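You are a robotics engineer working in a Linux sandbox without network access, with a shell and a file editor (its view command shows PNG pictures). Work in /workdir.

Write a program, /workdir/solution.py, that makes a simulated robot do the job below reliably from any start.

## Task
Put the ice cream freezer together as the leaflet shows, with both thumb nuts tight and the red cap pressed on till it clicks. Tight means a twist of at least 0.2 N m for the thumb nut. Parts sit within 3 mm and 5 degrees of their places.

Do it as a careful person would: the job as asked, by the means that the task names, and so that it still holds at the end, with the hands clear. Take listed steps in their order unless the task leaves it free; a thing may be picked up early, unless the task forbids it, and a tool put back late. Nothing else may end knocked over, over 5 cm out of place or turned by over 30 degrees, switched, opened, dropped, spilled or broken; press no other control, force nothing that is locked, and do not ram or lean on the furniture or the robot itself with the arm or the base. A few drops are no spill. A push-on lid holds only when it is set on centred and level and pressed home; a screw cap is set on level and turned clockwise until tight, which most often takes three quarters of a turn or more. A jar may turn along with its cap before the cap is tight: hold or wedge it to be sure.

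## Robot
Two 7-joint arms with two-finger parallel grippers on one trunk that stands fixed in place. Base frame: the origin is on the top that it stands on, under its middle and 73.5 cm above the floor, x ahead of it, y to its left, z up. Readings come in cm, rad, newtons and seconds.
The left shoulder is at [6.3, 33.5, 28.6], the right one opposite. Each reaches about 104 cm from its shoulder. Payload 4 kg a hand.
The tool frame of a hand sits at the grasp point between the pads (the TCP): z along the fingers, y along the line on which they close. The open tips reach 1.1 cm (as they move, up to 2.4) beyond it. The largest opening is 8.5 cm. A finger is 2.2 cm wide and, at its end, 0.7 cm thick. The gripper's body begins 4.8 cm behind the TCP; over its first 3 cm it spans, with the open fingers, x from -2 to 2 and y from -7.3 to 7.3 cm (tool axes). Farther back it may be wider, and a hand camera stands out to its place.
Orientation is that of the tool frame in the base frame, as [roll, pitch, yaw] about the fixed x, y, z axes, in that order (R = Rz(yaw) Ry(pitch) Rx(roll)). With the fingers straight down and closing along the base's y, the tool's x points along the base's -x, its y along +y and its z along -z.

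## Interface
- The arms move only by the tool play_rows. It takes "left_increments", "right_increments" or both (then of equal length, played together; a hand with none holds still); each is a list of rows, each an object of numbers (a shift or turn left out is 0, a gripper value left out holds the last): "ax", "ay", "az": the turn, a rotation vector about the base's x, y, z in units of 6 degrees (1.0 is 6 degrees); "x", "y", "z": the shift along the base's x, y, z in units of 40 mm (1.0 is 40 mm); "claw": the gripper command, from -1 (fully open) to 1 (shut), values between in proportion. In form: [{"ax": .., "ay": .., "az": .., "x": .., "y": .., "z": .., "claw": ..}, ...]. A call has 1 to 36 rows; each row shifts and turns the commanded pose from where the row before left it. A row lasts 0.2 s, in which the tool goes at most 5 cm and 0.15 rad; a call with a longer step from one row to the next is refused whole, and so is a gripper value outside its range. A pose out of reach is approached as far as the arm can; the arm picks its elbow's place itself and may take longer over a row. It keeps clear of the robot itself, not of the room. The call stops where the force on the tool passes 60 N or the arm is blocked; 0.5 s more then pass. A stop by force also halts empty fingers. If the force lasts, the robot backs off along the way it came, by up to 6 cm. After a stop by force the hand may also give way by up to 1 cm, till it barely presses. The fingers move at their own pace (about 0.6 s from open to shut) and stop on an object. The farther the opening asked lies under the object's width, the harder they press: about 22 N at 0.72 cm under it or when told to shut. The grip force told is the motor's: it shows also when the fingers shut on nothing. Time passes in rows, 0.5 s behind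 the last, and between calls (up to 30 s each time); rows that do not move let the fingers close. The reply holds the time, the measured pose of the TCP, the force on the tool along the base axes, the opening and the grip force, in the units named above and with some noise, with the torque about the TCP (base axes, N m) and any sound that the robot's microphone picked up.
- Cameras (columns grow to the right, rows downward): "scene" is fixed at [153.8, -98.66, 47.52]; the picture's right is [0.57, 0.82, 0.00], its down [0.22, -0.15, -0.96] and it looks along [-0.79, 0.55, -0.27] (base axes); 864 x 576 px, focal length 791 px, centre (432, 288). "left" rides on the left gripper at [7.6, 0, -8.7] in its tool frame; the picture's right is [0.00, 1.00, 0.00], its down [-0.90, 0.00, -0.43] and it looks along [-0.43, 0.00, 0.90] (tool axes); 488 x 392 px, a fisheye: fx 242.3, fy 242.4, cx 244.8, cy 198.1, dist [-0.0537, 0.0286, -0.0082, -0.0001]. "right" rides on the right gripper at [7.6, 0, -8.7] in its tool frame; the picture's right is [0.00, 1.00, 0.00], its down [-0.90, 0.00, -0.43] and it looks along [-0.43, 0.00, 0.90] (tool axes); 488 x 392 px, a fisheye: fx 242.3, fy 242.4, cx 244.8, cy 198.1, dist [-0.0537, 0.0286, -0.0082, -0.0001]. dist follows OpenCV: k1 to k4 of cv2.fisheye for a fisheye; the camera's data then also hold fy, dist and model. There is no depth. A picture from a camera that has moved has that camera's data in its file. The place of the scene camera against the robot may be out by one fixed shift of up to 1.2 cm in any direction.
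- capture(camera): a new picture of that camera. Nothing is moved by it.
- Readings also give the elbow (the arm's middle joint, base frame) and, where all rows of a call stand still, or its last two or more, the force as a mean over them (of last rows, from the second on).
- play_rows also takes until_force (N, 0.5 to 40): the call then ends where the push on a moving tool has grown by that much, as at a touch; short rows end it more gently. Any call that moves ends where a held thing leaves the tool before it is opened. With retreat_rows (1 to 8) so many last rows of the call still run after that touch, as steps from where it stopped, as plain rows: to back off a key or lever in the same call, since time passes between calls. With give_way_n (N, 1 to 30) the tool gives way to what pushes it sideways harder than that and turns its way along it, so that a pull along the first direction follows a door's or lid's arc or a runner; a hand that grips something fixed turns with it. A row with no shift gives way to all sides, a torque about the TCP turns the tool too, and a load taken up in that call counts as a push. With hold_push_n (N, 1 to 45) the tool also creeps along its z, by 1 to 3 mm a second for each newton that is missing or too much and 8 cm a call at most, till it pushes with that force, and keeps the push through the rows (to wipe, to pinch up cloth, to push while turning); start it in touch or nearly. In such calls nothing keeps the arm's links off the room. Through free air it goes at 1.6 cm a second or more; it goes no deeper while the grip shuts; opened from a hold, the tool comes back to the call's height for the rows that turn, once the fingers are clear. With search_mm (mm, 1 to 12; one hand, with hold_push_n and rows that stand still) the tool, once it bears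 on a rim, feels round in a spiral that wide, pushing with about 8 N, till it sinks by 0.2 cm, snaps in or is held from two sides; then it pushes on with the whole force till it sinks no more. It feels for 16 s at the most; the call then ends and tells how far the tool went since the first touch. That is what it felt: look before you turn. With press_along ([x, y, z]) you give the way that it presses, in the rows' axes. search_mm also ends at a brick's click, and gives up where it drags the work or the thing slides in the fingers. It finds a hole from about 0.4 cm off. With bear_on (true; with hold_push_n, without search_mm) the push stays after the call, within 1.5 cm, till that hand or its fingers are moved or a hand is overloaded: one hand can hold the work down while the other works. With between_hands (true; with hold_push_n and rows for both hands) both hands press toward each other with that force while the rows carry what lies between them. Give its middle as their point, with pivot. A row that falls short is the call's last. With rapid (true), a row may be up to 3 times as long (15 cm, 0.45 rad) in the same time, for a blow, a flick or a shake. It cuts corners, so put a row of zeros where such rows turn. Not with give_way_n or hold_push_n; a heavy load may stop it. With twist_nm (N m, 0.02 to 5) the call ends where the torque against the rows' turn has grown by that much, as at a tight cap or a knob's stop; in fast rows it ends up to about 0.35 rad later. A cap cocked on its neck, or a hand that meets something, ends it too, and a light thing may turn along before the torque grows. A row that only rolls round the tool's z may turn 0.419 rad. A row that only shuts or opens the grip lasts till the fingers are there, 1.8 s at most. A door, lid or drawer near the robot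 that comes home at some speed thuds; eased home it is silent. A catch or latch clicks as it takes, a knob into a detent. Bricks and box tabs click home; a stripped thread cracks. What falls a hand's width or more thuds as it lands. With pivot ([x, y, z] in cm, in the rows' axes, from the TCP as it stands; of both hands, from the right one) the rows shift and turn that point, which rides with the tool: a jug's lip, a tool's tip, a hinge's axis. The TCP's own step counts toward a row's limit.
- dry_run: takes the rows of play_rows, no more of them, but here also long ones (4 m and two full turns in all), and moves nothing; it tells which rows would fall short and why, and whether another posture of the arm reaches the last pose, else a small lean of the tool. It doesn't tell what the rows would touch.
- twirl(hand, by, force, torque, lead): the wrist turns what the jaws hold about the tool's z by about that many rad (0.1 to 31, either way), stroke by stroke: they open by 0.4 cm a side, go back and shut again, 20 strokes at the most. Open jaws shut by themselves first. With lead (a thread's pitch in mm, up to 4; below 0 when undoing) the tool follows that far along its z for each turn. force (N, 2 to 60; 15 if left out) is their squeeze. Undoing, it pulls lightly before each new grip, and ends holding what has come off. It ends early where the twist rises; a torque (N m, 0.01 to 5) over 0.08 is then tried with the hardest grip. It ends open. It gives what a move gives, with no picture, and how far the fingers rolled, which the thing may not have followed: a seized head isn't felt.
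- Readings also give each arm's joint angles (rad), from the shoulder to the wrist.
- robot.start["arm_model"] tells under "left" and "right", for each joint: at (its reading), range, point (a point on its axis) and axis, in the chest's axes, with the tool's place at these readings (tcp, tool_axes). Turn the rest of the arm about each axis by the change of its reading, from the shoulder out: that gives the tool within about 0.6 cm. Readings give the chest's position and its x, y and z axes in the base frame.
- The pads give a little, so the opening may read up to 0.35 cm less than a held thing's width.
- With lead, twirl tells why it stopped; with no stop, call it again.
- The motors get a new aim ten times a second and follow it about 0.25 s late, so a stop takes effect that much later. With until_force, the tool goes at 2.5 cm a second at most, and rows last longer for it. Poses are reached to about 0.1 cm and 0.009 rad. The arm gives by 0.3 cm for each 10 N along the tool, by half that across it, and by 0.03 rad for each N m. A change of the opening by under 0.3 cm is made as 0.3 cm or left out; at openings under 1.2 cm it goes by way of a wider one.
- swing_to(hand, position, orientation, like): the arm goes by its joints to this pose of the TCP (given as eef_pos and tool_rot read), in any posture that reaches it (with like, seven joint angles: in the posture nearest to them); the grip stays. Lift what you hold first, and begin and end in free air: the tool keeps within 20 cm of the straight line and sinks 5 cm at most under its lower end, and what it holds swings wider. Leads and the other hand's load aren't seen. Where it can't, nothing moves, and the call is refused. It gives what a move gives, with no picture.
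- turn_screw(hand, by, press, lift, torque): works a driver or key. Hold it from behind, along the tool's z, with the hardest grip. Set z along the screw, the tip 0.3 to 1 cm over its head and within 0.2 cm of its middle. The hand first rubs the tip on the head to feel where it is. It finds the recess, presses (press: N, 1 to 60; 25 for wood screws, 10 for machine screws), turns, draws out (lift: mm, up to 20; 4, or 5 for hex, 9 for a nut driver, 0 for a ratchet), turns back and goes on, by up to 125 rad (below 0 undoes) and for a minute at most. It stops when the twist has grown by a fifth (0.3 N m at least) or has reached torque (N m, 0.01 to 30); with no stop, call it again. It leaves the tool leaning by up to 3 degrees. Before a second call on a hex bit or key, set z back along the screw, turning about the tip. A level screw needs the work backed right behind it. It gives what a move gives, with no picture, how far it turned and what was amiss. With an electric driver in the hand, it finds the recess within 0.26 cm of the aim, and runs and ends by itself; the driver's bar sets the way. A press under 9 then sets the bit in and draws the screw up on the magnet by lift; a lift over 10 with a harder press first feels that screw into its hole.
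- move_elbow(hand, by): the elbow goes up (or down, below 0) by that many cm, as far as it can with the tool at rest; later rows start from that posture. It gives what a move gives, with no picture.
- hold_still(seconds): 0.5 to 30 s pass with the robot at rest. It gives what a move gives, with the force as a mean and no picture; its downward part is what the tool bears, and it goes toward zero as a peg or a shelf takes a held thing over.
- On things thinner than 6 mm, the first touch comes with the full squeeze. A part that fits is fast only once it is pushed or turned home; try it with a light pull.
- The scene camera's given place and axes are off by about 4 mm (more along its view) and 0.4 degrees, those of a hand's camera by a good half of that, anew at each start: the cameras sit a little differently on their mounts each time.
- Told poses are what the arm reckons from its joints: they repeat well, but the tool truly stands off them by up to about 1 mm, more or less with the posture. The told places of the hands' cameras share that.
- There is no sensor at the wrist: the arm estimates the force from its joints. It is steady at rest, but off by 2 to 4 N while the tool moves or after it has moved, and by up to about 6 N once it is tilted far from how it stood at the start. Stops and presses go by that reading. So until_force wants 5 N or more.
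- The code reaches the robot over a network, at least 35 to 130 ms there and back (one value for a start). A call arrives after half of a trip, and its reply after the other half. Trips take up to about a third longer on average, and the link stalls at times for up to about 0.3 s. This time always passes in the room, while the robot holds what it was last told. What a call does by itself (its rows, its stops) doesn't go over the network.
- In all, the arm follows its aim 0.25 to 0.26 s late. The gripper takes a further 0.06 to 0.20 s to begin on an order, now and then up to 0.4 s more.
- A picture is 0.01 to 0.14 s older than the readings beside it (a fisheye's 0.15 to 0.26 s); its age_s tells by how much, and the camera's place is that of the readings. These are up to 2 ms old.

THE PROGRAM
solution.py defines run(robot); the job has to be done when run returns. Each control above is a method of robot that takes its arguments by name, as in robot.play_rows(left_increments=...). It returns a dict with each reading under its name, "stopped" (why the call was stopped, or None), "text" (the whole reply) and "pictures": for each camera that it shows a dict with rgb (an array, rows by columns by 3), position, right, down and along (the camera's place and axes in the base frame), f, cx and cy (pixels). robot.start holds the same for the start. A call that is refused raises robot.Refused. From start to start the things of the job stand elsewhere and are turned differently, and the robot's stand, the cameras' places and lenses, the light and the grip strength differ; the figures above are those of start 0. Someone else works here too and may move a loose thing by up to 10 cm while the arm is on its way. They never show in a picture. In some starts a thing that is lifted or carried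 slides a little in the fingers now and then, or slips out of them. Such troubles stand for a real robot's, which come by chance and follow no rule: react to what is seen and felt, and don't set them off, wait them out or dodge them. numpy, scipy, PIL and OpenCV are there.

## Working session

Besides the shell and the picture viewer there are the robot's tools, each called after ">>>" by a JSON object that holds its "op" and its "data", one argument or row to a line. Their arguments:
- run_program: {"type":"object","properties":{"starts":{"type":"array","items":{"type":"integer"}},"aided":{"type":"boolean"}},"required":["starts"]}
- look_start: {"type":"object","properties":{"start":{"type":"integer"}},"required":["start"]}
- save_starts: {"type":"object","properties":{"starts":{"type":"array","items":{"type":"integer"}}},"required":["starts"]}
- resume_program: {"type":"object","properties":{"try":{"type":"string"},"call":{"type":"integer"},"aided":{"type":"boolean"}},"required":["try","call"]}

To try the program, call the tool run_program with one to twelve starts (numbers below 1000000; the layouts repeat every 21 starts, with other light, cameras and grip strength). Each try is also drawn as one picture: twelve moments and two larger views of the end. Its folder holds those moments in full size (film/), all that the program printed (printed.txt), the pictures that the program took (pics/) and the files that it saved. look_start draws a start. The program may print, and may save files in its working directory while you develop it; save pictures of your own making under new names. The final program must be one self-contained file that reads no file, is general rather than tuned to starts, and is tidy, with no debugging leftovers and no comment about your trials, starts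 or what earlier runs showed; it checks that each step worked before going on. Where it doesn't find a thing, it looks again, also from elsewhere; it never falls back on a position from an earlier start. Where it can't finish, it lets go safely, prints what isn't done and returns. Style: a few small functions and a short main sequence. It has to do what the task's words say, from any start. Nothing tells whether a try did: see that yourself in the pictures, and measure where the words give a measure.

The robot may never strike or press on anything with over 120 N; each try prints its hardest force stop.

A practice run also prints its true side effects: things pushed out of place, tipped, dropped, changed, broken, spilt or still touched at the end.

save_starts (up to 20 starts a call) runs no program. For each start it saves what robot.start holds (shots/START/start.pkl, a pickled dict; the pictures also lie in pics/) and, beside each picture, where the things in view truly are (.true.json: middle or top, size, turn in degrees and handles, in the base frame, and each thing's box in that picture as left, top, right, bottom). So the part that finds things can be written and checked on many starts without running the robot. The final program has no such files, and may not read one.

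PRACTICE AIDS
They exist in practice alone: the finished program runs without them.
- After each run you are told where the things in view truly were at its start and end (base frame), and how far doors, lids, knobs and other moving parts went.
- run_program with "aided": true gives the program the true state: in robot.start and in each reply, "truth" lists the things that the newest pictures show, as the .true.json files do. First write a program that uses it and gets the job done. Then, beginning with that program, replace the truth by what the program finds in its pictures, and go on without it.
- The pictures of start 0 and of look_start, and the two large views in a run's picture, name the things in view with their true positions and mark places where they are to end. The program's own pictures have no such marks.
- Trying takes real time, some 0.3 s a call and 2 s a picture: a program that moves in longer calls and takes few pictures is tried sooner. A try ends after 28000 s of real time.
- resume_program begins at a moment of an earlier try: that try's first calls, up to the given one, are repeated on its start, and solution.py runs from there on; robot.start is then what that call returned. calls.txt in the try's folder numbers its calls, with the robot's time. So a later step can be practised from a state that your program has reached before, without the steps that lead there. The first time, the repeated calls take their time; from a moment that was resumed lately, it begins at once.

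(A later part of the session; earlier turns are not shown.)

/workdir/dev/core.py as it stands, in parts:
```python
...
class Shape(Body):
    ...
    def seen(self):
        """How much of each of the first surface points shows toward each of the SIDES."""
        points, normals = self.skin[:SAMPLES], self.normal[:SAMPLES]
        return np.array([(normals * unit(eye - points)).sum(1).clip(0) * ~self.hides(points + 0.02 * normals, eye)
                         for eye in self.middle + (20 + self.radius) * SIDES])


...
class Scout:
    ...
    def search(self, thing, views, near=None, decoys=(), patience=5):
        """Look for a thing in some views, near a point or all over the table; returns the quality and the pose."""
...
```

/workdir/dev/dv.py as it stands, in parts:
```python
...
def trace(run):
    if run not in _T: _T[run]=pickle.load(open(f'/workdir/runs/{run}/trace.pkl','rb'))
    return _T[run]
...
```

>>> {"op": "run_program", "data": {
  "starts": [42,45,46,48,55,56,57,58,59,60,62,65],
  "aided": true
}}

```text
start 42: the program ran to its end; ended at 1743 s after 638 calls; force stops 0; side effects: none; picture: runs/038_start42/film.png
truly, at the start (base frame, cm): pine freezer tub middle [51.0, -17.0, 10.0], turned 0.0 degrees; cream can middle [31.0, -12.5, 7.3], turned 179.0 degrees; dasher middle [19.3, -13.5, 10.3], turned 28.0 degrees; can lid middle [19.0, -30.6, 2.4], turned -67.0 degrees; top bridge middle [75.2, -21.8, 2.3], turned -21.0 degrees; freezer crank middle [89.8, -37.0, 1.6], turned 66.0 degrees; thumb nut middle [37.9, -37.4, 2.0], turned -167.0 degrees; thumb nut middle [79.1, -37.0, 2.0], turned -47.0 degrees; crank cap middle [33.2, -28.8, 2.1], turned -40.0 degrees; leaflet middle [64.3, 14.0, 13.3], turned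 -12.0 degrees; blue pastry board middle [51.0, -21.0, 0.6], turned 0.0 degrees; green cutting board middle [51.0, -11.5, -14.5], turned 0.0 degrees
truly, at the end (base frame, cm): pine freezer tub middle [50.7, -17.0, 10.0], turned -2.0 degrees; cream can middle [50.9, -17.0, 8.7], turned 124.0 degrees; dasher middle [50.9, -17.2, 12.1], turned -3.0 degrees; can lid middle [50.8, -17.1, 15.2], turned 12.0 degrees; top bridge middle [50.8, -17.1, 17.5], turned -2.0 degrees; freezer crank middle [54.1, -17.3, 21.3], turned -3.0 degrees; thumb nut middle [40.9, -16.6, 18.1], turned -168.0 degrees; thumb nut middle [60.6, -17.4, 18.1], turned -61.0 degrees; crank cap middle [50.9, -17.2, 21.2], turned -27.0 degrees; mill crank middle [43.0, 45.9, 39.7], turned to 0.0 degrees (shut 0.0, open 360.0); blue pastry board middle [51.0, -21.0, 0.6], turned 0.0 degrees; hand coffee mill middle [43.0, 52.0, 26.5], turned -90.0 degrees; leaflet middle [64.3, 14.0, 13.3], turned -12.0 degrees; green cutting board middle [51.0, -11.5, -14.5], turned 0.0 degrees
truly, parts that move: mill crank turns from 0 (shut) to 360 (open) degrees: 0 at the start, 0 to 0 on the way, 0 at the end; grounds drawer slides from 0 (shut) to 80 (open) mm: -0 at the start, -0 to -0 on the way, -0 at the end
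The freezer is put together.

start 45: the program ran to its end; ended at 2707 s after 1107 calls; force stops 0; side effects: none; picture: runs/038_start45/film.png
truly, at the start (base frame, cm): pine freezer tub middle [48.6, -24.1, 10.0], turned 83.0 degrees; cream can middle [32.2, -10.1, 7.3], turned -3.0 degrees; dasher middle [1.5, -22.3, 2.0], turned -93.0 degrees; can lid middle [22.0, -31.3, 2.4], turned 0.0 degrees; top bridge middle [74.8, -18.5, 2.3], turned -143.0 degrees; freezer crank middle [64.9, -34.3, 4.1], turned -132.0 degrees; thumb nut middle [81.5, -38.6, 1.1], turned -46.0 degrees; thumb nut middle [90.3, -33.1, 0.8], turned -143.0 degrees; crank cap middle [32.6, -27.4, 2.1], turned -179.0 degrees; blue pastry board middle [51.0, -21.0, 0.6], turned 0.0 degrees
truly, at the end (base frame, cm): pine freezer tub middle [48.5, -24.2, 10.0], turned 81.0 degrees; cream can middle [48.4, -24.2, 8.7], turned -32.0 degrees; dasher middle [48.6, -24.2, 12.1], turned -99.0 degrees; can lid middle [48.5, -24.2, 15.2], turned -8.0 degrees; top bridge middle [48.6, -24.1, 17.5], turned -99.0 degrees; freezer crank middle [48.1, -27.4, 21.3], turned -99.0 degrees; thumb nut middle [47.0, -34.0, 18.1], turned -38.0 degrees; thumb nut middle [50.1, -14.4, 18.1], turned 136.0 degrees; crank cap middle [48.6, -24.2, 21.2], turned 125.0 degrees; mill crank middle [43.0, 45.9, 39.7], turned to 0.0 degrees (shut 0.0, open 360.0); blue pastry board middle [51.0, -21.0, 0.6], turned 0.0 degrees; hand coffee mill middle [43.0, 52.0, 26.5], turned -90.0 degrees; grounds drawer middle [40.7, 52.0, 19.8], slid to -0.0 (shut 0.0, open 8.0)
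truly, parts that move: mill crank turns from 0 (shut) to 360 (open) degrees: 0 at the start, 0 to 0 on the way, 0 at the end; grounds drawer slides from 0 (shut) to 80 (open) mm: -0 at the start, -0 to -0 on the way, -0 at the end
dasher: it slipped out of the fingers; trying again
dasher: it would not go into its place; trying again
The freezer is put together.

start 46: the program ran to its end; ended at 2245 s after 860 calls; force stops 0; side effects: none; picture: runs/038_start46/film.png
truly, at the start (base frame, cm): pine freezer tub middle [52.9, -14.6, 10.0], turned 1.0 degrees; cream can middle [49.5, -29.1, 7.3], turned -88.0 degrees; dasher middle [27.7, -17.2, 10.3], turned -52.0 degrees; can lid middle [20.2, -33.3, 2.2], turned -142.0 degrees; top bridge middle [76.8, -21.8, 2.3], turned 1.0 degrees; freezer crank middle [91.7, -31.2, 1.8], turned 54.0 degrees; thumb nut middle [74.0, -36.4, 1.3], turned 87.0 degrees; thumb nut middle [57.9, -34.1, 2.0], turned -108.0 degrees; crank cap middle [37.8, -25.5, 2.1], turned -174.0 degrees; leaflet middle [74.3, 16.3, 13.3], turned 7.0 degrees; blue pastry board middle [52.9, -18.6, 0.6], turned 1.0 degrees; mill crank middle [43.0, 45.9, 39.7], turned to 0.0 degrees (shut 0.0, open 360.0)
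truly, at the end (base frame, cm): pine freezer tub middle [53.0, -14.6, 10.0], turned -3.0 degrees; cream can middle [53.1, -14.6, 8.7], turned -101.0 degrees; dasher middle [53.1, -14.7, 12.1], turned -5.0 degrees; can lid middle [53.1, -14.7, 15.2], turned -59.0 degrees; top bridge middle [53.1, -14.6, 17.5], turned -3.0 degrees; freezer crank middle [56.3, -14.9, 21.3], turned -5.0 degrees; thumb nut middle [43.1, -14.1, 18.1], turned 100.0 degrees; thumb nut middle [62.8, -15.1, 18.1], turned -121.0 degrees; crank cap middle [53.1, -14.7, 21.2], turned -164.0 degrees; mill crank middle [43.0, 45.9, 39.7], turned to 0.0 degrees (shut 0.0, open 360.0); blue pastry board middle [53.0, -18.6, 0.6], turned 1.0 degrees; hand coffee mill middle [43.0, 52.0, 26.5], turned -90.0 degrees; grounds drawer middle [40.7, 52.0, 19.8], slid to -0.0 (shut 0.0, open 8.0); leaflet middle [74.3, 16.3, 13.3], turned 7.0 degrees
truly, parts that move: mill crank turns from 0 (shut) to 360 (open) degrees: 0 at the start, 0 to 0 on the way, 0 at the end; grounds drawer slides from 0 (shut) to 80 (open) mm: -0 at the start, -0 to -0 on the way, -0 at the end
crank: it slipped out of the fingers; trying again
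crank: it slipped out of the fingers; trying again
The freezer is put together.

start 48: the program ran to its end; ended at 2209 s after 804 calls; force stops 0; side effects: none; picture: runs/038_start48/film.png
truly, at the start (base frame, cm): pine freezer tub middle [50.4, -16.6, 10.0], turned -2.0 degrees; cream can middle [31.3, -19.3, 7.3], turned -2.0 degrees; dasher middle [29.7, -6.3, 10.3], turned 171.0 degrees; can lid middle [10.7, -16.0, 1.8], turned -120.0 degrees; top bridge middle [75.5, -24.9, 2.3], turned 161.0 degrees; freezer crank middle [90.5, -35.4, 1.3], turned -79.0 degrees; thumb nut middle [65.8, -36.8, 2.0], turned 51.0 degrees; thumb nut middle [51.2, -38.2, 1.2], turned 130.0 degrees; crank cap middle [45.5, -31.0, 2.1], turned 74.0 degrees; leaflet middle [75.0, 12.9, 13.3], turned 1.0 degrees; blue pastry board middle [50.3, -20.5, 0.6], turned -2.0 degrees; mill crank middle [43.0, 45.9, 39.7], turned to 0.0 degrees (shut 0.0, open 360.0)
truly, at the end (base frame, cm): pine freezer tub middle [50.4, -16.6, 10.0], turned -2.0 degrees; cream can middle [50.5, -16.7, 8.7], turned -34.0 degrees; dasher middle [50.5, -16.7, 12.1], turned 178.0 degrees; can lid middle [50.5, -16.8, 15.2], turned 124.0 degrees; top bridge middle [50.5, -16.7, 17.5], turned 178.0 degrees; freezer crank middle [53.8, -16.9, 21.3], turned -2.0 degrees; thumb nut middle [60.3, -17.0, 18.1], turned 59.0 degrees; thumb nut middle [40.5, -16.3, 18.1], turned -170.0 degrees; crank cap middle [50.6, -16.7, 21.2], turned 12.0 degrees; mill crank middle [43.0, 45.9, 39.7], turned to 0.0 degrees (shut 0.0, open 360.0); blue pastry board middle [50.3, -20.5, 0.6], turned -2.0 degrees; hand coffee mill middle [43.0, 52.0, 26.5], turned -90.0 degrees
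truly, parts that move: mill crank turns from 0 (shut) to 360 (open) degrees: 0 at the start, 0 to 0 on the way, 0 at the end; grounds drawer slides from 0 (shut) to 80 (open) mm: -0 at the start, -0 to -0 on the way, -0 at the end
can: it slipped out of the fingers; trying again
crank: it slipped out of the fingers; trying again
crank: there is no place to set it down; trying again
crank: there is no place to set it down; trying again
The freezer is put together.

start 55: the program ran to its end; ended at 1574 s after 578 calls; force stops 0; side effects: none; picture: runs/038_start55/film.png
truly, at the start (base frame, cm): pine freezer tub middle [54.5, -23.7, 10.0], turned 177.0 degrees; cream can middle [36.1, -24.7, 7.3], turned -93.0 degrees; dasher middle [29.9, -7.7, 10.3], turned -63.0 degrees; can lid middle [22.9, -34.1, 2.4], turned -83.0 degrees; top bridge middle [75.5, -15.6, 2.3], turned -66.0 degrees; freezer crank middle [85.7, -32.8, 4.1], turned 88.0 degrees; thumb nut middle [71.9, -36.9, 2.0], turned 178.0 degrees; thumb nut middle [49.6, -36.9, 2.0], turned -160.0 degrees; crank cap middle [38.5, -10.1, 2.1], turned 153.0 degrees; leaflet middle [70.7, 14.1, 13.3], turned 20.0 degrees; blue pastry board middle [52.6, -20.6, 0.6], turned 0.0 degrees; mill crank middle [43.0, 45.9, 39.7], turned to 0.0 degrees (shut 0.0, open 360.0)
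truly, at the end (base frame, cm): pine freezer tub middle [54.0, -23.7, 10.0], turned 174.0 degrees; cream can middle [54.1, -23.8, 8.7], turned -113.0 degrees; dasher middle [54.0, -23.8, 12.1], turned 174.0 degrees; can lid middle [54.0, -23.8, 15.2], turned -155.0 degrees; top bridge middle [53.9, -23.7, 17.5], turned -6.0 degrees; freezer crank middle [50.8, -23.5, 21.3], turned 174.0 degrees; thumb nut middle [63.8, -24.8, 18.1], turned -178.0 degrees; thumb nut middle [44.2, -22.7, 18.1], turned -125.0 degrees; crank cap middle [54.0, -23.8, 21.2], turned -156.0 degrees; mill crank middle [43.0, 45.9, 39.7], turned to 0.0 degrees (shut 0.0, open 360.0); blue pastry board middle [52.6, -20.6, 0.6], turned 0.0 degrees; hand coffee mill middle [43.0, 52.0, 26.5], turned -90.0 degrees; grounds drawer middle [40.7, 52.0, 19.8], slid to -0.0 (shut 0.0, open 8.0)
truly, parts that move: mill crank turns from 0 (shut) to 360 (open) degrees: 0 at the start, 0 to 0 on the way, 0 at the end; grounds drawer slides from 0 (shut) to 80 (open) mm: -0 at the start, -0 to -0 on the way, -0 at the end
The freezer is put together.

start 56: the program ran to its end; ended at 2201 s after 834 calls; force stops 0; side effects: none; picture: runs/038_start56/film.png
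truly, at the start (base frame, cm): pine freezer tub middle [56.8, -14.7, 10.0], turned 0.0 degrees; cream can middle [38.9, -19.1, 7.3], turned -94.0 degrees; dasher middle [39.3, -34.4, 10.3], turned -115.0 degrees; can lid middle [26.1, -14.8, 2.4], turned -4.0 degrees; top bridge middle [83.7, -15.7, 2.3], turned 48.0 degrees; freezer crank middle [76.8, -32.8, 4.1], turned 91.0 degrees; thumb nut middle [69.7, -33.7, 2.0], turned -117.0 degrees; thumb nut middle [61.7, -36.4, 1.1], turned 12.0 degrees; crank cap middle [45.3, -26.9, 2.1], turned -96.0 degrees; leaflet middle [74.2, 13.8, 13.3], turned 4.0 degrees; blue pastry board middle [56.8, -18.7, 0.6], turned 0.0 degrees; mill crank middle [43.0, 45.9, 39.7], turned to 0.0 degrees (shut 0.0, open 360.0)
truly, at the end (base frame, cm): pine freezer tub middle [56.7, -14.7, 10.0], turned -1.0 degrees; cream can middle [56.8, -14.8, 8.7], turned -127.0 degrees; dasher middle [56.8, -14.9, 12.1], turned 179.0 degrees; can lid middle [56.9, -14.9, 15.2], turned 58.0 degrees; top bridge middle [56.8, -14.8, 17.5], turned 179.0 degrees; freezer crank middle [53.6, -14.8, 21.3], turned 179.0 degrees; thumb nut middle [46.8, -14.5, 18.1], turned -77.0 degrees; thumb nut middle [66.6, -15.0, 18.1], turned 6.0 degrees; crank cap middle [56.8, -14.9, 21.2], turned -141.0 degrees; mill crank middle [43.0, 45.9, 39.7], turned to 0.0 degrees (shut 0.0, open 360.0); blue pastry board middle [56.8, -18.7, 0.6], turned 0.0 degrees; hand coffee mill middle [43.0, 52.0, 26.5], turned -90.0 degrees; leaflet middle [74.2, 13.8, 13.3], turned 4.0 degrees
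truly, parts that move: mill crank turns from 0 (shut) to 360 (open) degrees: 0 at the start, 0 to 0 on the way, 0 at the end; grounds drawer slides from 0 (shut) to 80 (open) mm: -0 at the start, -0 to -0 on the way, -0 at the end
bridge: it slipped out of the fingers; trying again
first thumb nut: it slipped out of the fingers; trying again
first thumb nut: it slipped out of the fingers; trying again
first thumb nut: it slipped out of the fingers; trying again
second thumb nut: it slipped out of the fingers; trying again
red cap: the fingers did not close on it as they should; trying again
The freezer is put together.

start 57: the program ran to its end; ended at 1671 s after 607 calls; force stops 0; side effects: none; picture: runs/038_start57/film.png
truly, at the start (base frame, cm): pine freezer tub middle [54.7, -16.1, 10.0], turned 1.0 degrees; cream can middle [36.4, -16.9, 7.3], turned 73.0 degrees; dasher middle [19.2, -14.2, 10.3], turned 105.0 degrees; can lid middle [28.6, -32.6, 2.4], turned -164.0 degrees; top bridge middle [77.2, -16.3, 2.3], turned 67.0 degrees; freezer crank middle [94.9, -28.1, 2.9], turned 145.0 degrees; thumb nut middle [59.7, -34.5, 2.0], turned -24.0 degrees; thumb nut middle [72.2, -33.5, 2.0], turned -123.0 degrees; crank cap middle [52.5, -27.3, 2.1], turned -162.0 degrees; leaflet middle [70.6, 15.4, 13.3], turned -12.0 degrees; blue pastry board middle [54.8, -20.1, 0.6], turned 1.0 degrees
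truly, at the end (base frame, cm): pine freezer tub middle [54.2, -16.2, 10.0], turned -2.0 degrees; cream can middle [54.1, -16.3, 8.7], turned 47.0 degrees; dasher middle [54.3, -16.3, 12.1], turned -1.0 degrees; can lid middle [54.2, -16.3, 15.2], turned 147.0 degrees; top bridge middle [54.2, -16.3, 17.5], turned -2.0 degrees; freezer crank middle [51.1, -16.3, 21.3], turned 179.0 degrees; thumb nut middle [64.1, -16.5, 18.1], turned -37.0 degrees; thumb nut middle [44.3, -15.8, 18.1], turned -117.0 degrees; crank cap middle [54.3, -16.3, 21.2], turned 123.0 degrees; mill crank middle [43.0, 45.9, 39.7], turned to 0.0 degrees (shut 0.0, open 360.0); blue pastry board middle [54.8, -20.1, 0.6], turned 1.0 degrees; hand coffee mill middle [43.0, 52.0, 26.5], turned -90.0 degrees; grounds drawer middle [40.7, 52.0, 19.8], slid to -0.0 (shut 0.0, open 8.0)
truly, parts that move: mill crank turns from 0 (shut) to 360 (open) degrees: 0 at the start, 0 to 0 on the way, 0 at the end; grounds drawer slides from 0 (shut) to 80 (open) mm: -0 at the start, -0 to -0 on the way, -0 at the end
red cap: the fingers did not close on it as they should; trying again
The freezer is put together.

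start 58: the program ran to its end; ended at 1712 s after 619 calls; force stops 0; side effects: none; picture: runs/038_start58/film.png
truly, at the start (base frame, cm): pine freezer tub middle [57.3, -16.2, 10.0], turned -3.0 degrees; cream can middle [38.1, -18.7, 7.3], turned -3.0 degrees; dasher middle [24.6, -13.8, 10.3], turned -159.0 degrees; can lid middle [25.2, -30.2, 2.4], turned -136.0 degrees; top bridge middle [87.1, -26.0, 2.3], turned -169.0 degrees; freezer crank middle [84.8, -35.7, 4.1], turned 56.0 degrees; thumb nut middle [42.8, -33.2, 2.0], turned -56.0 degrees; thumb nut middle [58.4, -32.4, 2.0], turned 153.0 degrees; crank cap middle [39.2, -12.0, 2.1], turned -91.0 degrees; blue pastry board middle [57.1, -20.2, 0.6], turned -3.0 degrees; leaflet middle [68.4, 14.9, 13.3], turned -2.0 degrees; mill crank middle [43.0, 45.9, 39.7], turned to 0.0 degrees (shut 0.0, open 360.0)
truly, at the end (base frame, cm): pine freezer tub middle [57.2, -16.2, 10.0], turned -4.0 degrees; cream can middle [57.2, -16.1, 8.7], turned -34.0 degrees; dasher middle [57.3, -16.1, 12.1], turned 177.0 degrees; can lid middle [57.3, -16.2, 15.2], turned 177.0 degrees; top bridge middle [57.3, -16.1, 17.5], turned -4.0 degrees; freezer crank middle [54.1, -15.9, 21.3], turned 177.0 degrees; thumb nut middle [67.1, -16.8, 18.1], turned -89.0 degrees; thumb nut middle [47.3, -15.5, 18.1], turned 159.0 degrees; crank cap middle [57.3, -16.1, 21.2], turned -118.0 degrees; mill crank middle [43.0, 45.9, 39.7], turned to 0.0 degrees (shut 0.0, open 360.0); blue pastry board middle [57.1, -20.2, 0.6], turned -3.0 degrees; hand coffee mill middle [43.0, 52.0, 26.5], turned -90.0 degrees; grounds drawer middle [40.7, 52.0, 19.8], slid to -0.0 (shut 0.0, open 8.0); leaflet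 middle [68.4, 14.9, 13.3], turned -2.0 degrees
truly, parts that move: mill crank turns from 0 (shut) to 360 (open) degrees: 0 at the start, 0 to 0 on the way, 0 at the end; grounds drawer slides from 0 (shut) to 80 (open) mm: -0 at the start, -0 to -0 on the way, -0 at the end
bridge: the fingers did not close on it as they should; trying again
The freezer is put together.

start 59: the program ran to its end; ended at 2006 s after 750 calls; force stops 0; side effects: none; picture: runs/038_start59/film.png
truly, at the start (base frame, cm): pine freezer tub middle [52.4, -17.0, 10.0], turned -2.0 degrees; cream can middle [33.9, -20.9, 7.3], turned -157.0 degrees; dasher middle [21.3, -14.5, 10.3], turned -115.0 degrees; can lid middle [19.0, -30.6, 2.4], turned -144.0 degrees; top bridge middle [77.6, -20.5, 2.3], turned 148.0 degrees; freezer crank middle [91.5, -33.9, 1.8], turned -61.0 degrees; thumb nut middle [73.2, -39.2, 1.0], turned -141.0 degrees; thumb nut middle [62.2, -38.7, 1.3], turned -55.0 degrees; crank cap middle [42.9, -31.1, 2.1], turned -134.0 degrees; leaflet middle [71.7, 15.4, 13.3], turned 4.0 degrees; blue pastry board middle [52.3, -21.0, 0.6], turned -2.0 degrees
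truly, at the end (base frame, cm): pine freezer tub middle [51.9, -16.8, 10.0], turned -3.0 degrees; cream can middle [51.7, -16.8, 8.7], turned 179.0 degrees; dasher middle [51.9, -16.7, 12.1], turned 178.0 degrees; can lid middle [51.8, -16.8, 15.2], turned 71.0 degrees; top bridge middle [51.9, -16.8, 17.5], turned 177.0 degrees; freezer crank middle [48.7, -16.6, 21.3], turned 177.0 degrees; thumb nut middle [61.7, -17.3, 18.1], turned -141.0 degrees; thumb nut middle [42.0, -16.3, 18.1], turned 14.0 degrees; crank cap middle [51.9, -16.7, 21.2], turned -117.0 degrees; mill crank middle [43.0, 45.9, 39.7], turned to 0.0 degrees (shut 0.0, open 360.0); blue pastry board middle [52.3, -21.0, 0.6], turned -2.0 degrees; hand coffee mill middle [43.0, 52.0, 26.5], turned -90.0 degrees; grounds drawer middle [40.7, 52.0, 19.8], slid to -0.0 (shut 0.0, open 8.0); caddy knob middle [59.0, -22.5, -10.3], turned 0.0 degrees; salt shaker middle [71.0, -21.5, -9.1], turned 0.0 degrees; green cutting board middle [51.0, -11.5, -14.5], turned 0.0 degrees
truly, parts that move: mill crank turns from 0 (shut) to 360 (open) degrees: 0 at the start, 0 to 0 on the way, 0 at the end; grounds drawer slides from 0 (shut) to 80 (open) mm: -0 at the start, -0 to -0 on the way, -0 at the end
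The freezer is put together.

start 60: the program ran to its end; ended at 1703 s after 638 calls; force stops 0; side effects: none; picture: runs/038_start60/film.png
truly, at the start (base frame, cm): pine freezer tub middle [51.7, -16.2, 10.0], turned 0.0 degrees; cream can middle [32.7, -19.8, 7.3], turned 0.0 degrees; dasher middle [19.5, -14.0, 10.3], turned -51.0 degrees; can lid middle [22.8, -30.7, 2.4], turned 0.0 degrees; top bridge middle [75.6, -23.5, 2.3], turned 0.0 degrees; freezer crank middle [90.9, -30.5, 3.5], turned 5.0 degrees; thumb nut middle [84.4, -19.0, 2.0], turned 97.0 degrees; thumb nut middle [59.0, -33.1, 2.0], turned -113.0 degrees; crank cap middle [42.6, -28.9, 2.1], turned -107.0 degrees; blue pastry board middle [51.7, -20.2, 0.6], turned 0.0 degrees; leaflet middle [75.2, 9.6, 13.3], turned 2.0 degrees
truly, at the end (base frame, cm): pine freezer tub middle [51.5, -16.1, 10.0], turned -1.0 degrees; cream can middle [51.6, -16.2, 8.7], turned -43.0 degrees; dasher middle [51.7, -16.2, 12.1], turned 1.0 degrees; can lid middle [51.6, -16.3, 15.2], turned -47.0 degrees; top bridge middle [51.6, -16.1, 17.5], turned -1.0 degrees; freezer crank middle [54.9, -16.2, 21.3], turned 1.0 degrees; thumb nut middle [41.6, -15.9, 18.1], turned 111.0 degrees; thumb nut middle [61.4, -16.2, 18.1], turned -117.0 degrees; crank cap middle [51.7, -16.2, 21.2], turned -101.0 degrees; mill crank middle [43.0, 45.9, 39.7], turned to 0.0 degrees (shut 0.0, open 360.0); blue pastry board middle [51.7, -20.2, 0.6], turned 0.0 degrees; hand coffee mill middle [43.0, 52.0, 26.5], turned -90.0 degrees; grounds drawer middle [40.8, 52.0, 19.8], slid to -0.0 (shut 0.0, open 8.0); leaflet middle [75.2, 9.6, 13.3], turned 2.0 degrees
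truly, parts that move: mill crank turns from 0 (shut) to 360 (open) degrees: 0 at the start, 0 to 0 on the way, 0 at the end; grounds drawer slides from 0 (shut) to 80 (open) mm: -0 at the start, -0 to -0 on the way, -0 at the end
first thumb nut: the fingers did not close on it as they should; trying again
The freezer is put together.

start 62: the program ran to its end; ended at 1773 s after 640 calls; force stops 0; side effects: none; picture: runs/038_start62/film.png
truly, at the start (base frame, cm): pine freezer tub middle [51.7, -16.0, 10.0], turned -1.0 degrees; cream can middle [31.8, -13.5, 7.3], turned -78.0 degrees; dasher middle [3.6, -24.8, 2.0], turned 122.0 degrees; can lid middle [18.8, -30.3, 2.4], turned 65.0 degrees; top bridge middle [77.8, -21.9, 2.3], turned -2.0 degrees; freezer crank middle [82.4, -31.1, 4.1], turned -28.0 degrees; thumb nut middle [61.8, -32.7, 2.0], turned 11.0 degrees; thumb nut middle [70.5, -38.7, 0.8], turned 88.0 degrees; crank cap middle [52.8, -30.0, 2.1], turned 119.0 degrees; leaflet middle [73.9, 12.0, 13.3], turned 4.0 degrees; blue pastry board middle [51.6, -20.0, 0.6], turned -1.0 degrees
truly, at the end (base frame, cm): pine freezer tub middle [51.2, -15.9, 10.0], turned -3.0 degrees; cream can middle [51.2, -16.0, 8.7], turned -154.0 degrees; can lid middle [51.2, -16.0, 15.2], turned 96.0 degrees; top bridge middle [51.2, -16.0, 17.5], turned -3.0 degrees; freezer crank middle [54.5, -16.1, 21.3], turned -3.0 degrees; thumb nut middle [41.3, -15.3, 18.1], turned 8.0 degrees; thumb nut middle [61.1, -16.5, 18.1], turned 98.0 degrees; crank cap middle [51.2, -15.9, 21.2], turned -179.0 degrees; mill crank middle [43.0, 45.9, 39.7], turned to 0.0 degrees (shut 0.0, open 360.0); blue pastry board middle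 [51.6, -20.0, 0.6], turned -1.0 degrees; hand coffee mill middle [43.0, 52.0, 26.5], turned -90.0 degrees; leaflet middle [73.9, 12.0, 13.3], turned 4.0 degrees
truly, parts that move: mill crank turns from 0 (shut) to 360 (open) degrees: 0 at the start, 0 to 0 on the way, 0 at the end; grounds drawer slides from 0 (shut) to 80 (open) mm: -0 at the start, -0 to -0 on the way, -0 at the end
crank: it slipped out of the fingers; trying again
The freezer is put together.

start 65: the program ran to its end; ended at 1840 s after 688 calls; force stops 0; side effects: none; picture: runs/038_start65/film.png
truly, at the start (base frame, cm): pine freezer tub middle [50.0, -15.7, 10.0], turned 0.0 degrees; cream can middle [30.3, -15.9, 7.3], turned -87.0 degrees; dasher middle [0.2, -13.7, 2.0], turned 98.0 degrees; can lid middle [54.1, -34.3, 2.4], turned -43.0 degrees; top bridge middle [73.8, -23.2, 2.3], turned 0.0 degrees; freezer crank middle [73.0, -14.1, 4.1], turned -81.0 degrees; thumb nut middle [87.2, -27.6, 1.0], turned -2.0 degrees; thumb nut middle [39.0, -35.6, 2.0], turned -13.0 degrees; crank cap middle [34.8, -30.0, 2.1], turned 54.0 degrees; blue pastry board middle [50.0, -19.7, 0.6], turned 0.0 degrees; leaflet middle [79.4, 13.0, 13.3], turned 7.0 degrees
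truly, at the end (base frame, cm): pine freezer tub middle [49.5, -15.5, 10.0], turned -2.0 degrees; cream can middle [49.6, -15.5, 8.7], turned -121.0 degrees; can lid middle [49.7, -15.4, 15.2], turned -30.0 degrees; top bridge middle [49.6, -15.5, 17.5], turned 178.0 degrees; freezer crank middle [46.4, -15.3, 21.3], turned 178.0 degrees; thumb nut middle [39.6, -15.2, 18.1], turned -124.0 degrees; thumb nut middle [59.4, -15.8, 18.1], turned 4.0 degrees; crank cap middle [49.6, -15.4, 21.2], turned 77.0 degrees; mill crank middle [43.0, 45.9, 39.7], turned to 0.0 degrees (shut 0.0, open 360.0); blue pastry board middle [50.0, -19.7, 0.6], turned 0.0 degrees; hand coffee mill middle [43.0, 52.0, 26.5], turned -90.0 degrees
truly, parts that move: mill crank turns from 0 (shut) to 360 (open) degrees: 0 at the start, 0 to 0 on the way, 0 at the end; grounds drawer slides from 0 (shut) to 80 (open) mm: -0 at the start, -0 to -0 on the way, -0 at the end
crank: it slipped out of the fingers; trying again
The freezer is put together.
```

```bash
cd /workdir; grep -h "DRIFT\|LEFT" runs/038_*/log.txt | cut -c1-170 | awk 'NR<=14'; grep -h "DRIFT" runs/038_*/log.txt | wc -l;  grep -h "LEFT" runs/038_*/log.txt | wc -l; grep -h REFUSED runs/038_*/log.txt | cut -c1-200 | head -5
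cd dev; python - <<'E'
from dv import *
for run in ('038_start62','038_start65','035_start44'):
    tr=trace(run); seen=[(i,t['centre'],t['tilt'],t['yaw']) for i,e in enumerate(tr) for t in e['truth'] if t['name'].startswith('dasher')]
    print(run,len(tr),seen[-1])
E
```

```text
[  27.6   14 #16]   raise_elbow LEFT -0.58 -> [ 0.42  0.07 -0.58  1.94  0.05  1.14 -1.01]
[  47.5   24 #26]   raise_elbow LEFT 0.34 -> [1.49 0.12 0.34 2.01 0.11 1.33 0.39]
[ 125.0  485 #46]    raise_elbow LEFT -0.40 -> [ 0.68 -0.01 -0.4   2.35  0.46  0.86  1.75]
[ 230.3  560 #97]    raise_elbow LEFT 0.48 -> [ 0.58 -0.06  0.48  2.21 -0.18  1.28 -0.03]
[ 254.6  579 #111]    raise_elbow LEFT 0.31 -> [ 0.76  0.12  0.31  2.19 -0.05  0.84  0.58]
[ 264.9  584 #115]    raise_elbow LEFT 0.45 -> [ 0.6   0.31  0.45  1.29 -0.13  1.55  0.34]
[ 268.3  585 #117]    raise_elbow LEFT 0.43 -> [ 0.6   0.41  0.43  1.24 -0.16  1.52  0.32]
[ 321.9  615 #137]   raise_elbow LEFT 0.33 -> [ 0.55  0.41  0.33  1.4  -0.13  1.36  0.57]
[ 326.4  617 #141]   raise_elbow LEFT 0.43 -> [ 0.41  0.19  0.43  1.73 -0.45  1.26  0.15]
[1500.8 1454 #513]    glide DRIFT [ 1.77  0.85  0.78  1.81  0.04  1.19 -2.25] model [ 1.29  0.73  0.    1.79  0.47  1.31 -2.76]
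[1502.5 1455 #514]    raise_elbow LEFT 0.78 -> [ 1.48  0.74  0.31  1.8   0.33  1.24 -2.58]
[1630.8 1529 #571]    raise_elbow LEFT 0.45 -> [ 0.02  0.41  0.45  2.35 -0.78  0.74 -1.27]
[1635.3 1532 #575]    raise_elbow LEFT 0.36 -> [ 0.19  0.55  0.36  2.02 -0.38  0.97 -1.15]
[1639.1 1534 #579]    raise_elbow LEFT 0.40 -> [ 0.24  0.38  0.4   1.92 -0.28  1.23 -1.27]
7
187
038_start62 113 (112, [51.2, -16.0, 12.1], 0, -3.0)
038_start65 123 (122, [49.6, -15.4, 12.1], 0, 178.0)
035_start44 125 (124, [50.3, -15.5, 12.1], 0, 179.0)
```

```bash
cd /workdir && awk '/> fit dasher/{f=1} /> fit lid/{f=0} f' runs/038_start45/log.txt | cut -c1-200 | awk '/lower short/{n++; if(n>8 && n%12) next} /gauge_load/{m++; if(m>6 && m%12) next} 1' | head -70
```

```text
[ 212.5  552 #94]  > fit dasher
[ 212.5  552 #94]   > locate dasher
[ 252.4  576 #112]    search q 0.61 fit 0.64/28 p21-23 dasher [  1.56 -22.34   1.96] tilt 100.3 yaw -93.0 | err [ 0.06 -0.04 -0.04] true tilt 100 yaw -93.0
[ 252.4  576 #112]   choose_grasp (np.int64(6954), False) cost 5.4 lean 60 tool tilt 41 q [2.6 0.8 0.  2.3 0.2 0.8 0.2]
[ 252.4  576 #112]   > pick dasher
[ 276.8  584 #120]    track True fit 0.62/1 p24 dasher [  1.4  -22.29   1.95] tilt 100.3 yaw -93.1 | err [-0.1   0.01 -0.05] true tilt 100 yaw -93.0
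[ 282.1  586 #122]    lower short [-0.07  0.    0.04] F [-1.1  0.1  2.5]
[ 285.8  590 #126]    gauge_load fits [0.41 0.48 0.54] p25 in hand [-9.74 -0.01  8.59] z [47.62  0.05] dasher [  1.3 -22.3   4.8] tilt 96.4 yaw -95.2 | err [-0.3  0.1 -0. ] true tilt 97 yaw -95.0
[ 291.1  592 #127]    follow [[12.0, -16.0, 11.0]]
[ 292.9  594 #128]    follow [[15.0, -16.0, 16.0]]
[ 292.9  594 #128]   pick opening 1.09
[ 292.9  594 #128]   > set_down
[ 301.7  607 #131]    raise_elbow LEFT 0.32 -> [ 0.67  0.71  0.32  1.63 -0.51  1.8   2.94]
[ 301.7  608 #132]       ~ play_rows [] stopped in row 4 (right hand): the held thing left the tool; the commanded pose is now the measured one
[ 303.6  608 #132]    !  set_down it slipped out of the fingers
[ 303.6  608 #132]   > get_clear
[ 306.5  609 #134]   > locate dasher
[ 317.2  635 #143]    search q 0.44 fit 0.49/88 p26-28 dasher [14.85 -9.25  4.37] tilt 76.3 yaw -65.8 | err [7.65 2.05 1.87] true tilt 104 yaw -66.0
[ 340.2  642 #149]    raise_elbow LEFT 0.39 -> [ 0.49  0.1   0.38  2.36 -0.29  0.99  0.87]
[ 345.6  657 #154]    search q 0.61 fit 0.63/28 p29-31 dasher [  7.22 -11.35   2.43] tilt 103.6 yaw 114.1 | err [ 0.02 -0.05 -0.07] true tilt 104 yaw -66.0
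[ 373.7  672 #168]    search q 0.61 fit 0.63/28 p32-34 dasher [  7.25 -11.33   2.42] tilt 103.5 yaw -66.1 | err [ 0.05 -0.03 -0.08] true tilt 104 yaw -66.0
[ 373.7  672 #168]   choose_grasp (np.int64(6948), False) cost 3.0 lean 60 tool tilt 44 q [ 2.6  0.8  0.   2.5  1.   0.7 -0.3]
[ 373.7  672 #168]   > pick dasher
[ 400.7  681 #176]    track True fit 0.61/1 p35 dasher [  7.12 -11.34   2.42] tilt 103.5 yaw -66.2 | err [-0.08 -0.04 -0.08] true tilt 104 yaw -66.0
[ 405.9  683 #178]    lower short [-0.04 -0.02 -0.04] F [ 0.3 -0.4  1.6]
[ 409.6  686 #182]    gauge_load fits [0.62 0.58 0.59] p36 in hand [-10.24  -0.03   7.42] z [49.54  0.04] dasher [  7.08 -11.45   5.47] tilt 103.2 yaw -66.5 | err [-0.12 -0.05 -0.03] true tilt 103 yaw
[ 409.6  687 #182]   pick opening 1.09
[ 409.6  687 #182]   > set_down
[ 442.4  705 #187]    follow [[4.0, -16.0, 26.0], 'swing', [30.0, -13.0, 18.0]]
[ 450.1  709 #188]    lower short [ 0.   -0.02  0.32] F [0.1 1.  3.3] part at [ 29.01 -12.05   1.43]
[ 453.1  710 #190]   > locate dasher
[ 463.1  715 #198]    raise_elbow LEFT -0.33 -> [ 1.06  0.09 -0.33  2.07  0.4   1.14  1.56]
[ 464.2  726 #200]    search q 0.66 fit 0.66/28 p37-39 dasher [ 28.69 -11.84  10.21] tilt 0.3 yaw 18.4 | err [-0.01 -0.04 -0.09] true tilt 0 yaw -162.0
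[ 464.2  726 #200]   choose_grasp (np.int64(3456), True) cost 0.0 lean 0 tool tilt 0 q [ 0.8  0.2  0.   2.2 -0.   0.7  0.6]
[ 464.2  726 #200]   > pick dasher
[ 474.9  730 #204]    track True fit 0.71/1 p40 dasher [ 28.73 -11.83  10.21] tilt 0.2 yaw 18.3 | err [ 0.03 -0.03 -0.09] true tilt 0 yaw -162.0
[ 480.1  731 #206]    lower short [ 0.03 -0.01  0.07] F [-0.6  0.   1.4]
[ 484.0  736 #210]    gauge_load fits [0.37 0.31 0.33] p41 in hand [ 0.14  0.09 14.4 ] z [-0.06 -0.46] dasher [ 28.73 -11.75  13.26] tilt 0.1 yaw 12.3 | err [0.03 0.05 2.96] true tilt 0 yaw -168.0
[ 488.6  740 #211]    follow [[32.0, -21.0, 19.0]]
[ 488.6  740 #211]   pick opening 1.09
[ 488.6  740 #211]   > sight dasher
[ 498.5  746 #214]    raise_elbow LEFT 0.34 -> [ 0.53  0.23  0.33  1.39 -0.08  1.52 -0.73]
[ 501.9  748 #216]    raise_elbow LEFT 0.35 -> [ 0.45  0.29  0.35  1.4  -0.11  1.46 -0.64]
[ 501.9  748 #216]    follow [[32.0, -21.0, 37.0], [46.0, -21.0, 37.0], [48.0, -24.0, 35.0]]
[ 507.8  756 #222]    gauge_load fits [0.33 0.33 0.31] p43 in hand [ 0.15 -0.07 14.4 ] z [-0.11 -0.2 ] dasher [ 50.35 -21.12  29.3 ] tilt 0.4 yaw -96.6 | err [-0.05 -0.02  3.5 ] true tilt 1 yaw 72.0
[ 507.8  756 #222]    track True fit 0.75/1 p43 tub [ 48.57 -24.11   9.96] tilt 0.0 yaw 83.1 | err [-0.03 -0.01 -0.04] true tilt 0 yaw 83.0
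[ 507.8  756 #222]    track True fit 0.62/1 p43 can [ 48.48 -24.19   8.76] tilt 0.5 yaw -81.9 | err [-0.02  0.01  0.06] true tilt 0 yaw -33.0
[ 507.8  756 #222]   > insert dasher
[ 542.0  774 #231]    lower short [0.03 0.02 4.04] F [-1.2 -1.   3.4] part at [ 48.54 -24.16   6.54]
[ 543.0  780 #233]    gauge_load fits [0.17 0.18 0.25] p44 in hand [ 0.15 -0.07 14.4 ] z [-0.11 -0.2 ] dasher [ 48.37 -24.29  15.64] tilt 0.4 yaw -97.2 | err [-0.03  0.01  3.54] true tilt 0 yaw 61.0
[ 548.2  783 #234]    lower short [-0.02 -0.02  4.03] F [-0.6 -0.8  2.5] part at [ 48.42 -24.11   6.53]
[ 549.2  787 #236]    gauge_load fits [0.19 0.17 0.23] p45 in hand [ 0.15 -0.07 14.4 ] z [-0.11 -0.2 ] dasher [ 48.28 -24.24  15.62] tilt 0.4 yaw -97.2 | err [-0.02 -0.04  3.52] true tilt 0 yaw 60.0
[ 554.3  791 #237]    lower short [ 0.03 -0.03  4.01] F [-1.3 -1.2  2.4] part at [ 48.54 -24.44   6.51]
[ 560.6  800 #240]    lower short [ 0.   -0.01  4.04] F [-0.6 -1.1  1.9] part at [ 48.46 -24.16   6.54]
[ 585.9  837 #252]    lower short [0.   0.   4.01] F [0.4 0.4 1.8] part at [ 48.57 -24.24   6.51]
[ 586.9  841 #254]    gauge_load fits [0.22 0.23 0.24] p51 in hand [-0.99 -0.14 14.42] z [4.96 0.01] dasher [ 48.42 -24.33  15.63] tilt 0.3 yaw -96.6 | err [-0.18  0.17  3.43] true tilt 1 yaw 61.0
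[ 660.5  922 #288]    lower short [ 0.05 -0.02  4.  ] F [-2.3 -0.6  2.8] part at [ 48.62 -24.19   6.5 ]
[ 661.5  927 #290]    gauge_load fits [0.19 0.22 0.22] p63 in hand [-0.9  -0.23 14.42] z [4.73 0.34] dasher [ 48.48 -24.29  15.59] tilt 0.3 yaw -96.9 | err [0.08 0.01 3.49] true tilt 0 yaw 65.0
[ 737.8 1019 #324]    lower short [-0.03  0.05  4.  ] F [-0.7 -0.5  3. ] part at [ 48.39 -24.04   6.5 ]
[ 738.8 1022 #326]    gauge_load fits [0.19 0.19 0.23] p75 in hand [-0.89 -0.24 14.42] z [4.73 0.4 ] dasher [ 48.29 -24.11  15.6 ] tilt 0.4 yaw -96.8 | err [ 0.09 -0.01  3.5 ] true tilt 0 yaw 66.0
[ 816.7 1115 #360]    lower short [0.08 0.05 4.01] F [-0.9 -1.7  1.5] part at [ 48.31 -24.05   6.51]
[ 817.7 1118 #362]    gauge_load fits [0.21 0.18 0.24] p87 in hand [-0.82 -0.19 14.42] z [4.48 0.21] dasher [ 48.17 -24.16  15.59] tilt 0.2 yaw -100.5 | err [0.07 0.04 3.49] true tilt 0 yaw 62.0
[ 830.4 1136 #368]    !  insert it would not go into its place
[ 830.4 1136 #368]   > get_clear
[ 836.0 1141 #369]    > set_down
[ 854.8 1154 #373]     follow [[48.0, -24.0, 40.0], [29.0, -15.0, 29.0], [29.0, -15.0, 20.0]]
[ 860.1 1157 #376]   > locate dasher
[ 875.3 1171 #385]    search q 0.68 fit 0.68/28 p90-92 dasher [ 29.25 -15.1   10.18] tilt 0.3 yaw -145.1 | err [-0.05 -0.1  -0.12] true tilt 0 yaw -145.0
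[ 899.8 1187 #396]    search q 0.66 fit 0.66/28 p93-95 dasher [ 29.25 -15.1   10.15] tilt 0.2 yaw 34.5 | err [-0.05 -0.1  -0.15] true tilt 0 yaw -145.0
[ 899.8 1187 #396]   choose_grasp (np.int64(2160), True) cost 0.0 lean 0 tool tilt 0 q [ 0.7  0.2  0.   2.2 -0.   0.7 -0.6]
```

```bash
cd /workdir && awk '/> fit crank/{f=1} /> fit red cap/{f=0} f' runs/038_start48/log.txt | cut -c1-175 | grep -v "track\|LEFT\|> pick\|pick opening\|> locate" | head -48
```

```text
[1373.4 1408 #484]  > fit crank
[1417.7 1431 #497]    search q 0.61 fit 0.63/28 p88-90 crank [ 90.44 -35.53   1.23] tilt 84.6 yaw -79.2 | err [-0.06 -0.13 -0.07] true tilt 84 yaw -79.0
[1417.7 1432 #497]   choose_grasp (np.int64(3750), False) cost 5.4 lean 120 tool tilt 36 q [-0.2  1.3 -0.   0.7 -0.5  0.6  0.6]
[1448.2 1443 #507]    lower short [-0.07 -0.07  0.03] F [ 0.  -0.6  0.6]
[1452.2 1446 #511]    gauge_load fits [0.66 0.66 0.69] p92 in hand [-3.51 -6.24  0.35] z [49.67  0.52] crank [ 90.5  -35.66   4.22] tilt 84.5 yaw -79.7 | err [-0.   -0.16 -0.0
[1452.2 1447 #512]       ~ play_rows [] stopped in row 5 (right hand): the held thing left the tool; the commanded pose is now the measured one
[1454.8 1447 #512]    !  pick it slipped out of the fingers
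[1454.8 1447 #512]   > get_clear
[1484.5 1464 #527]    search q 0.62 fit 0.64/28 p93-95 crank [ 90.42 -33.49   1.3 ] tilt 84.2 yaw -80.6 | err [ 0.02 -0.09 -0.  ] true tilt 84 yaw -81.0
[1518.1 1486 #540]    search q 0.57 fit 0.59/28 p96-98 crank [ 90.43 -33.47   1.3 ] tilt 84.9 yaw -80.7 | err [ 0.03 -0.07  0.  ] true tilt 84 yaw -81.0
[1518.1 1486 #540]   choose_grasp (np.int64(3750), False) cost 5.4 lean 120 tool tilt 35 q [-0.1  1.2 -0.   0.8 -0.4  0.6  0.5]
[1532.2 1491 #546]    lower short [0.01 0.02 0.1 ] F [-0.3 -0.3  1.6]
[1536.3 1495 #550]    gauge_load fits [0.62 0.65 0.69] p100 in hand [-3.67 -6.22  0.32] z [49.57  0.08] crank [ 90.48 -33.56   4.22] tilt 84.8 yaw -81.0 | err [-0.02 -0.16  0.
[1542.4 1498 #551]    follow [[73.0, -25.0, 8.0]]
[1542.4 1498 #551]   > set_down
[1569.7 1515 #556]    follow [[73.0, -25.0, 27.0], 'swing', [73.0, -15.0, 10.0]]
[1577.2 1519 #557]    lower short [ 0.06 -0.12  0.15] F [1.8 1.  3.5] part at [ 67.11 -13.29   2.12]
[1615.4 1542 #574]    search q 0.67 fit 0.69/28 p101-103 crank [ 71.2  -10.61   2.45] tilt 84.1 yaw -19.1 | err [ 0.   -0.01 -0.05] true tilt 84 yaw -19.0
[1615.4 1542 #574]   choose_grasp (np.int64(4539), False) cost 4.2 lean 90 tool tilt 7 q [ 0.3  1.1  0.   1.  -0.1  1.1 -0.5]
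[1639.3 1551 #582]    lower short [ 0.01 -0.06 -0.03] F [-0.5 -0.6 -1.2]
[1643.3 1556 #586]    gauge_load fits [0.62 0.63 0.69] p105 in hand [0.02 0.74 1.78] z [ -0.3  -57.29] crank [ 71.12 -10.72   5.42] tilt 84.3 yaw -18.9 | err [ 0.02 -0.02 -0.0
[1647.4 1561 #587]    follow [[74.0, -15.0, 7.0]]
[1650.2 1564 #588]    follow [[68.0, -24.0, 7.0]]
[1650.2 1564 #588]   > set_down
[1662.2 1577 #593]    follow [[68.0, -24.0, 11.0], [68.0, -16.0, 13.0], [68.0, -16.0, 9.0]]
[1669.8 1585 #594]    lower short [ 0.03  0.   -0.15] F [ 0.5  1.  -1.1] part at [ 68.13 -15.1    2.79]
[1704.8 1605 #611]    search q 0.63 fit 0.65/28 p106-108 crank [ 70.71 -10.95   2.42] tilt 83.8 yaw 9.3 | err [ 0.01 -0.05 -0.08] true tilt 84 yaw 9.0
[1704.8 1606 #611]   choose_grasp (np.int64(4539), False) cost 4.2 lean 90 tool tilt 8 q [ 0.2  1.1  0.   0.8 -0.1  1.3 -0. ]
[1729.0 1615 #619]    lower short [-0.03 -0.05  0.02] F [-0.7 -0.3  0.1]
[1733.1 1621 #623]    gauge_load fits [0.59 0.57 0.65] p110 in hand [-0.02  0.73  1.92] z [ -0.44 -57.29] crank [ 70.74 -11.1    5.35] tilt 84.1 yaw 9.6 | err [-0.06 -0.1  -0.
[1737.1 1624 #624]    follow [[71.0, -23.0, 7.0]]
[1737.1 1624 #624]   > set_down
[1743.1 1632 #626]    follow [[68.0, -16.0, 9.0]]
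[1750.7 1638 #627]    lower short [-0.04  0.   -0.11] F [ 0.7  0.1 -0.9] part at [ 67.99 -15.06   2.77]
[1779.1 1653 #642]    search q 0.67 fit 0.69/28 p111-113 crank [ 70.53 -11.88   2.4 ] tilt 83.4 yaw 15.1 | err [ 0.03 -0.08 -0.1 ] true tilt 84 yaw 15.0
[1779.1 1653 #642]   choose_grasp (np.int64(844), False) cost 8.4 lean 45 tool tilt 39 q [ 0.6  1.3  0.   0.6  0.6  1.6 -2. ]
[1815.2 1666 #652]    lower short [-0.    0.01  0.  ] F [-0.8 -1.3  0.4]
[1820.0 1670 #656]    gauge_load fits [0.62 0.64 0.66] p115 in hand [ 0.19 -0.04  3.51] z [-40.19  -0.24] crank [ 70.46 -11.86   5.23] tilt 83.4 yaw 15.3 | err [-0.04 -0.06 -0
[1823.2 1672 #657]    follow [[71.0, -16.0, 8.0]]
[1823.2 1673 #657]   > set_down
[1823.2 2009 #657]    !  set_down there is no place to set it down
[1823.2 2009 #657]   > get_clear
[1855.0 2023 #658]    > set_down
[1855.0 2347 #658]     !  set_down there is no place to set it down
[1855.0 2347 #658]    !  get_clear there is no place to set it down
[1855.0 2347 #658]   > get_clear
[1886.8 2362 #659]    > set_down
[1914.7 2384 #666]     follow [[71.0, -16.0, 15.0], [71.0, -16.0, 16.0], [71.0, -25.0, 28.0], 'swing', [25.0, -18.0, 8.0]]
```

```bash
cd /workdir && python - <<'E'
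import re,glob,numpy as np,collections
big=collections.defaultdict(list); n=collections.Counter()
for f in sorted(glob.glob('runs/03[1258]_*/log.txt')):
    for l in open(f):
        m=re.search(r'gauge_load fits \[(.*?)\] p(\d+) in hand .*?\] z .*?\] (.*?) \[.*err \[(.*?)\]',l)
        if m:
            e=np.array(m[4].split(),float); n[m[3]]+=1
            if np.linalg.norm(e)>0.4: big[m[3]].append((f.split('/')[1].replace('_start','_'),int(m[2]),e.round(1).tolist()))
for k,v in big.items():
    seen=set(); print(k,n[k],len(v),[x for x in v if not (x[0] in seen or seen.add(x[0]))])
E
```

```text
dasher 233 122 [('031_6', 28, [0.1, 0.0, 0.6]), ('032_22', 25, [0.2, -0.0, 0.6]), ('032_29', 26, [-0.0, -0.0, 3.1]), ('035_44', 39, [-0.0, 0.1, 1.0]), ('035_54', 33, [-0.0, -0.0, 1.0]), ('038_45', 41, [0.0, 0.0, 3.0]), ('038_62', 30, [0.0, -0.1, 0.5])]
can 97 1 [('032_25', 18, [0.0, -0.1, 0.7])]
crank 133 2 [('035_43', 121, [-0.1, -0.2, 0.4]), ('035_54', 104, [-0.1, -0.2, 0.4])]
second thumb nut 205 1 [('038_48', 81, [-0.1, -0.4, 0.0])]
first thumb nut 163 9 [('038_56', 88, [-0.0, -0.4, 0.3])]
```

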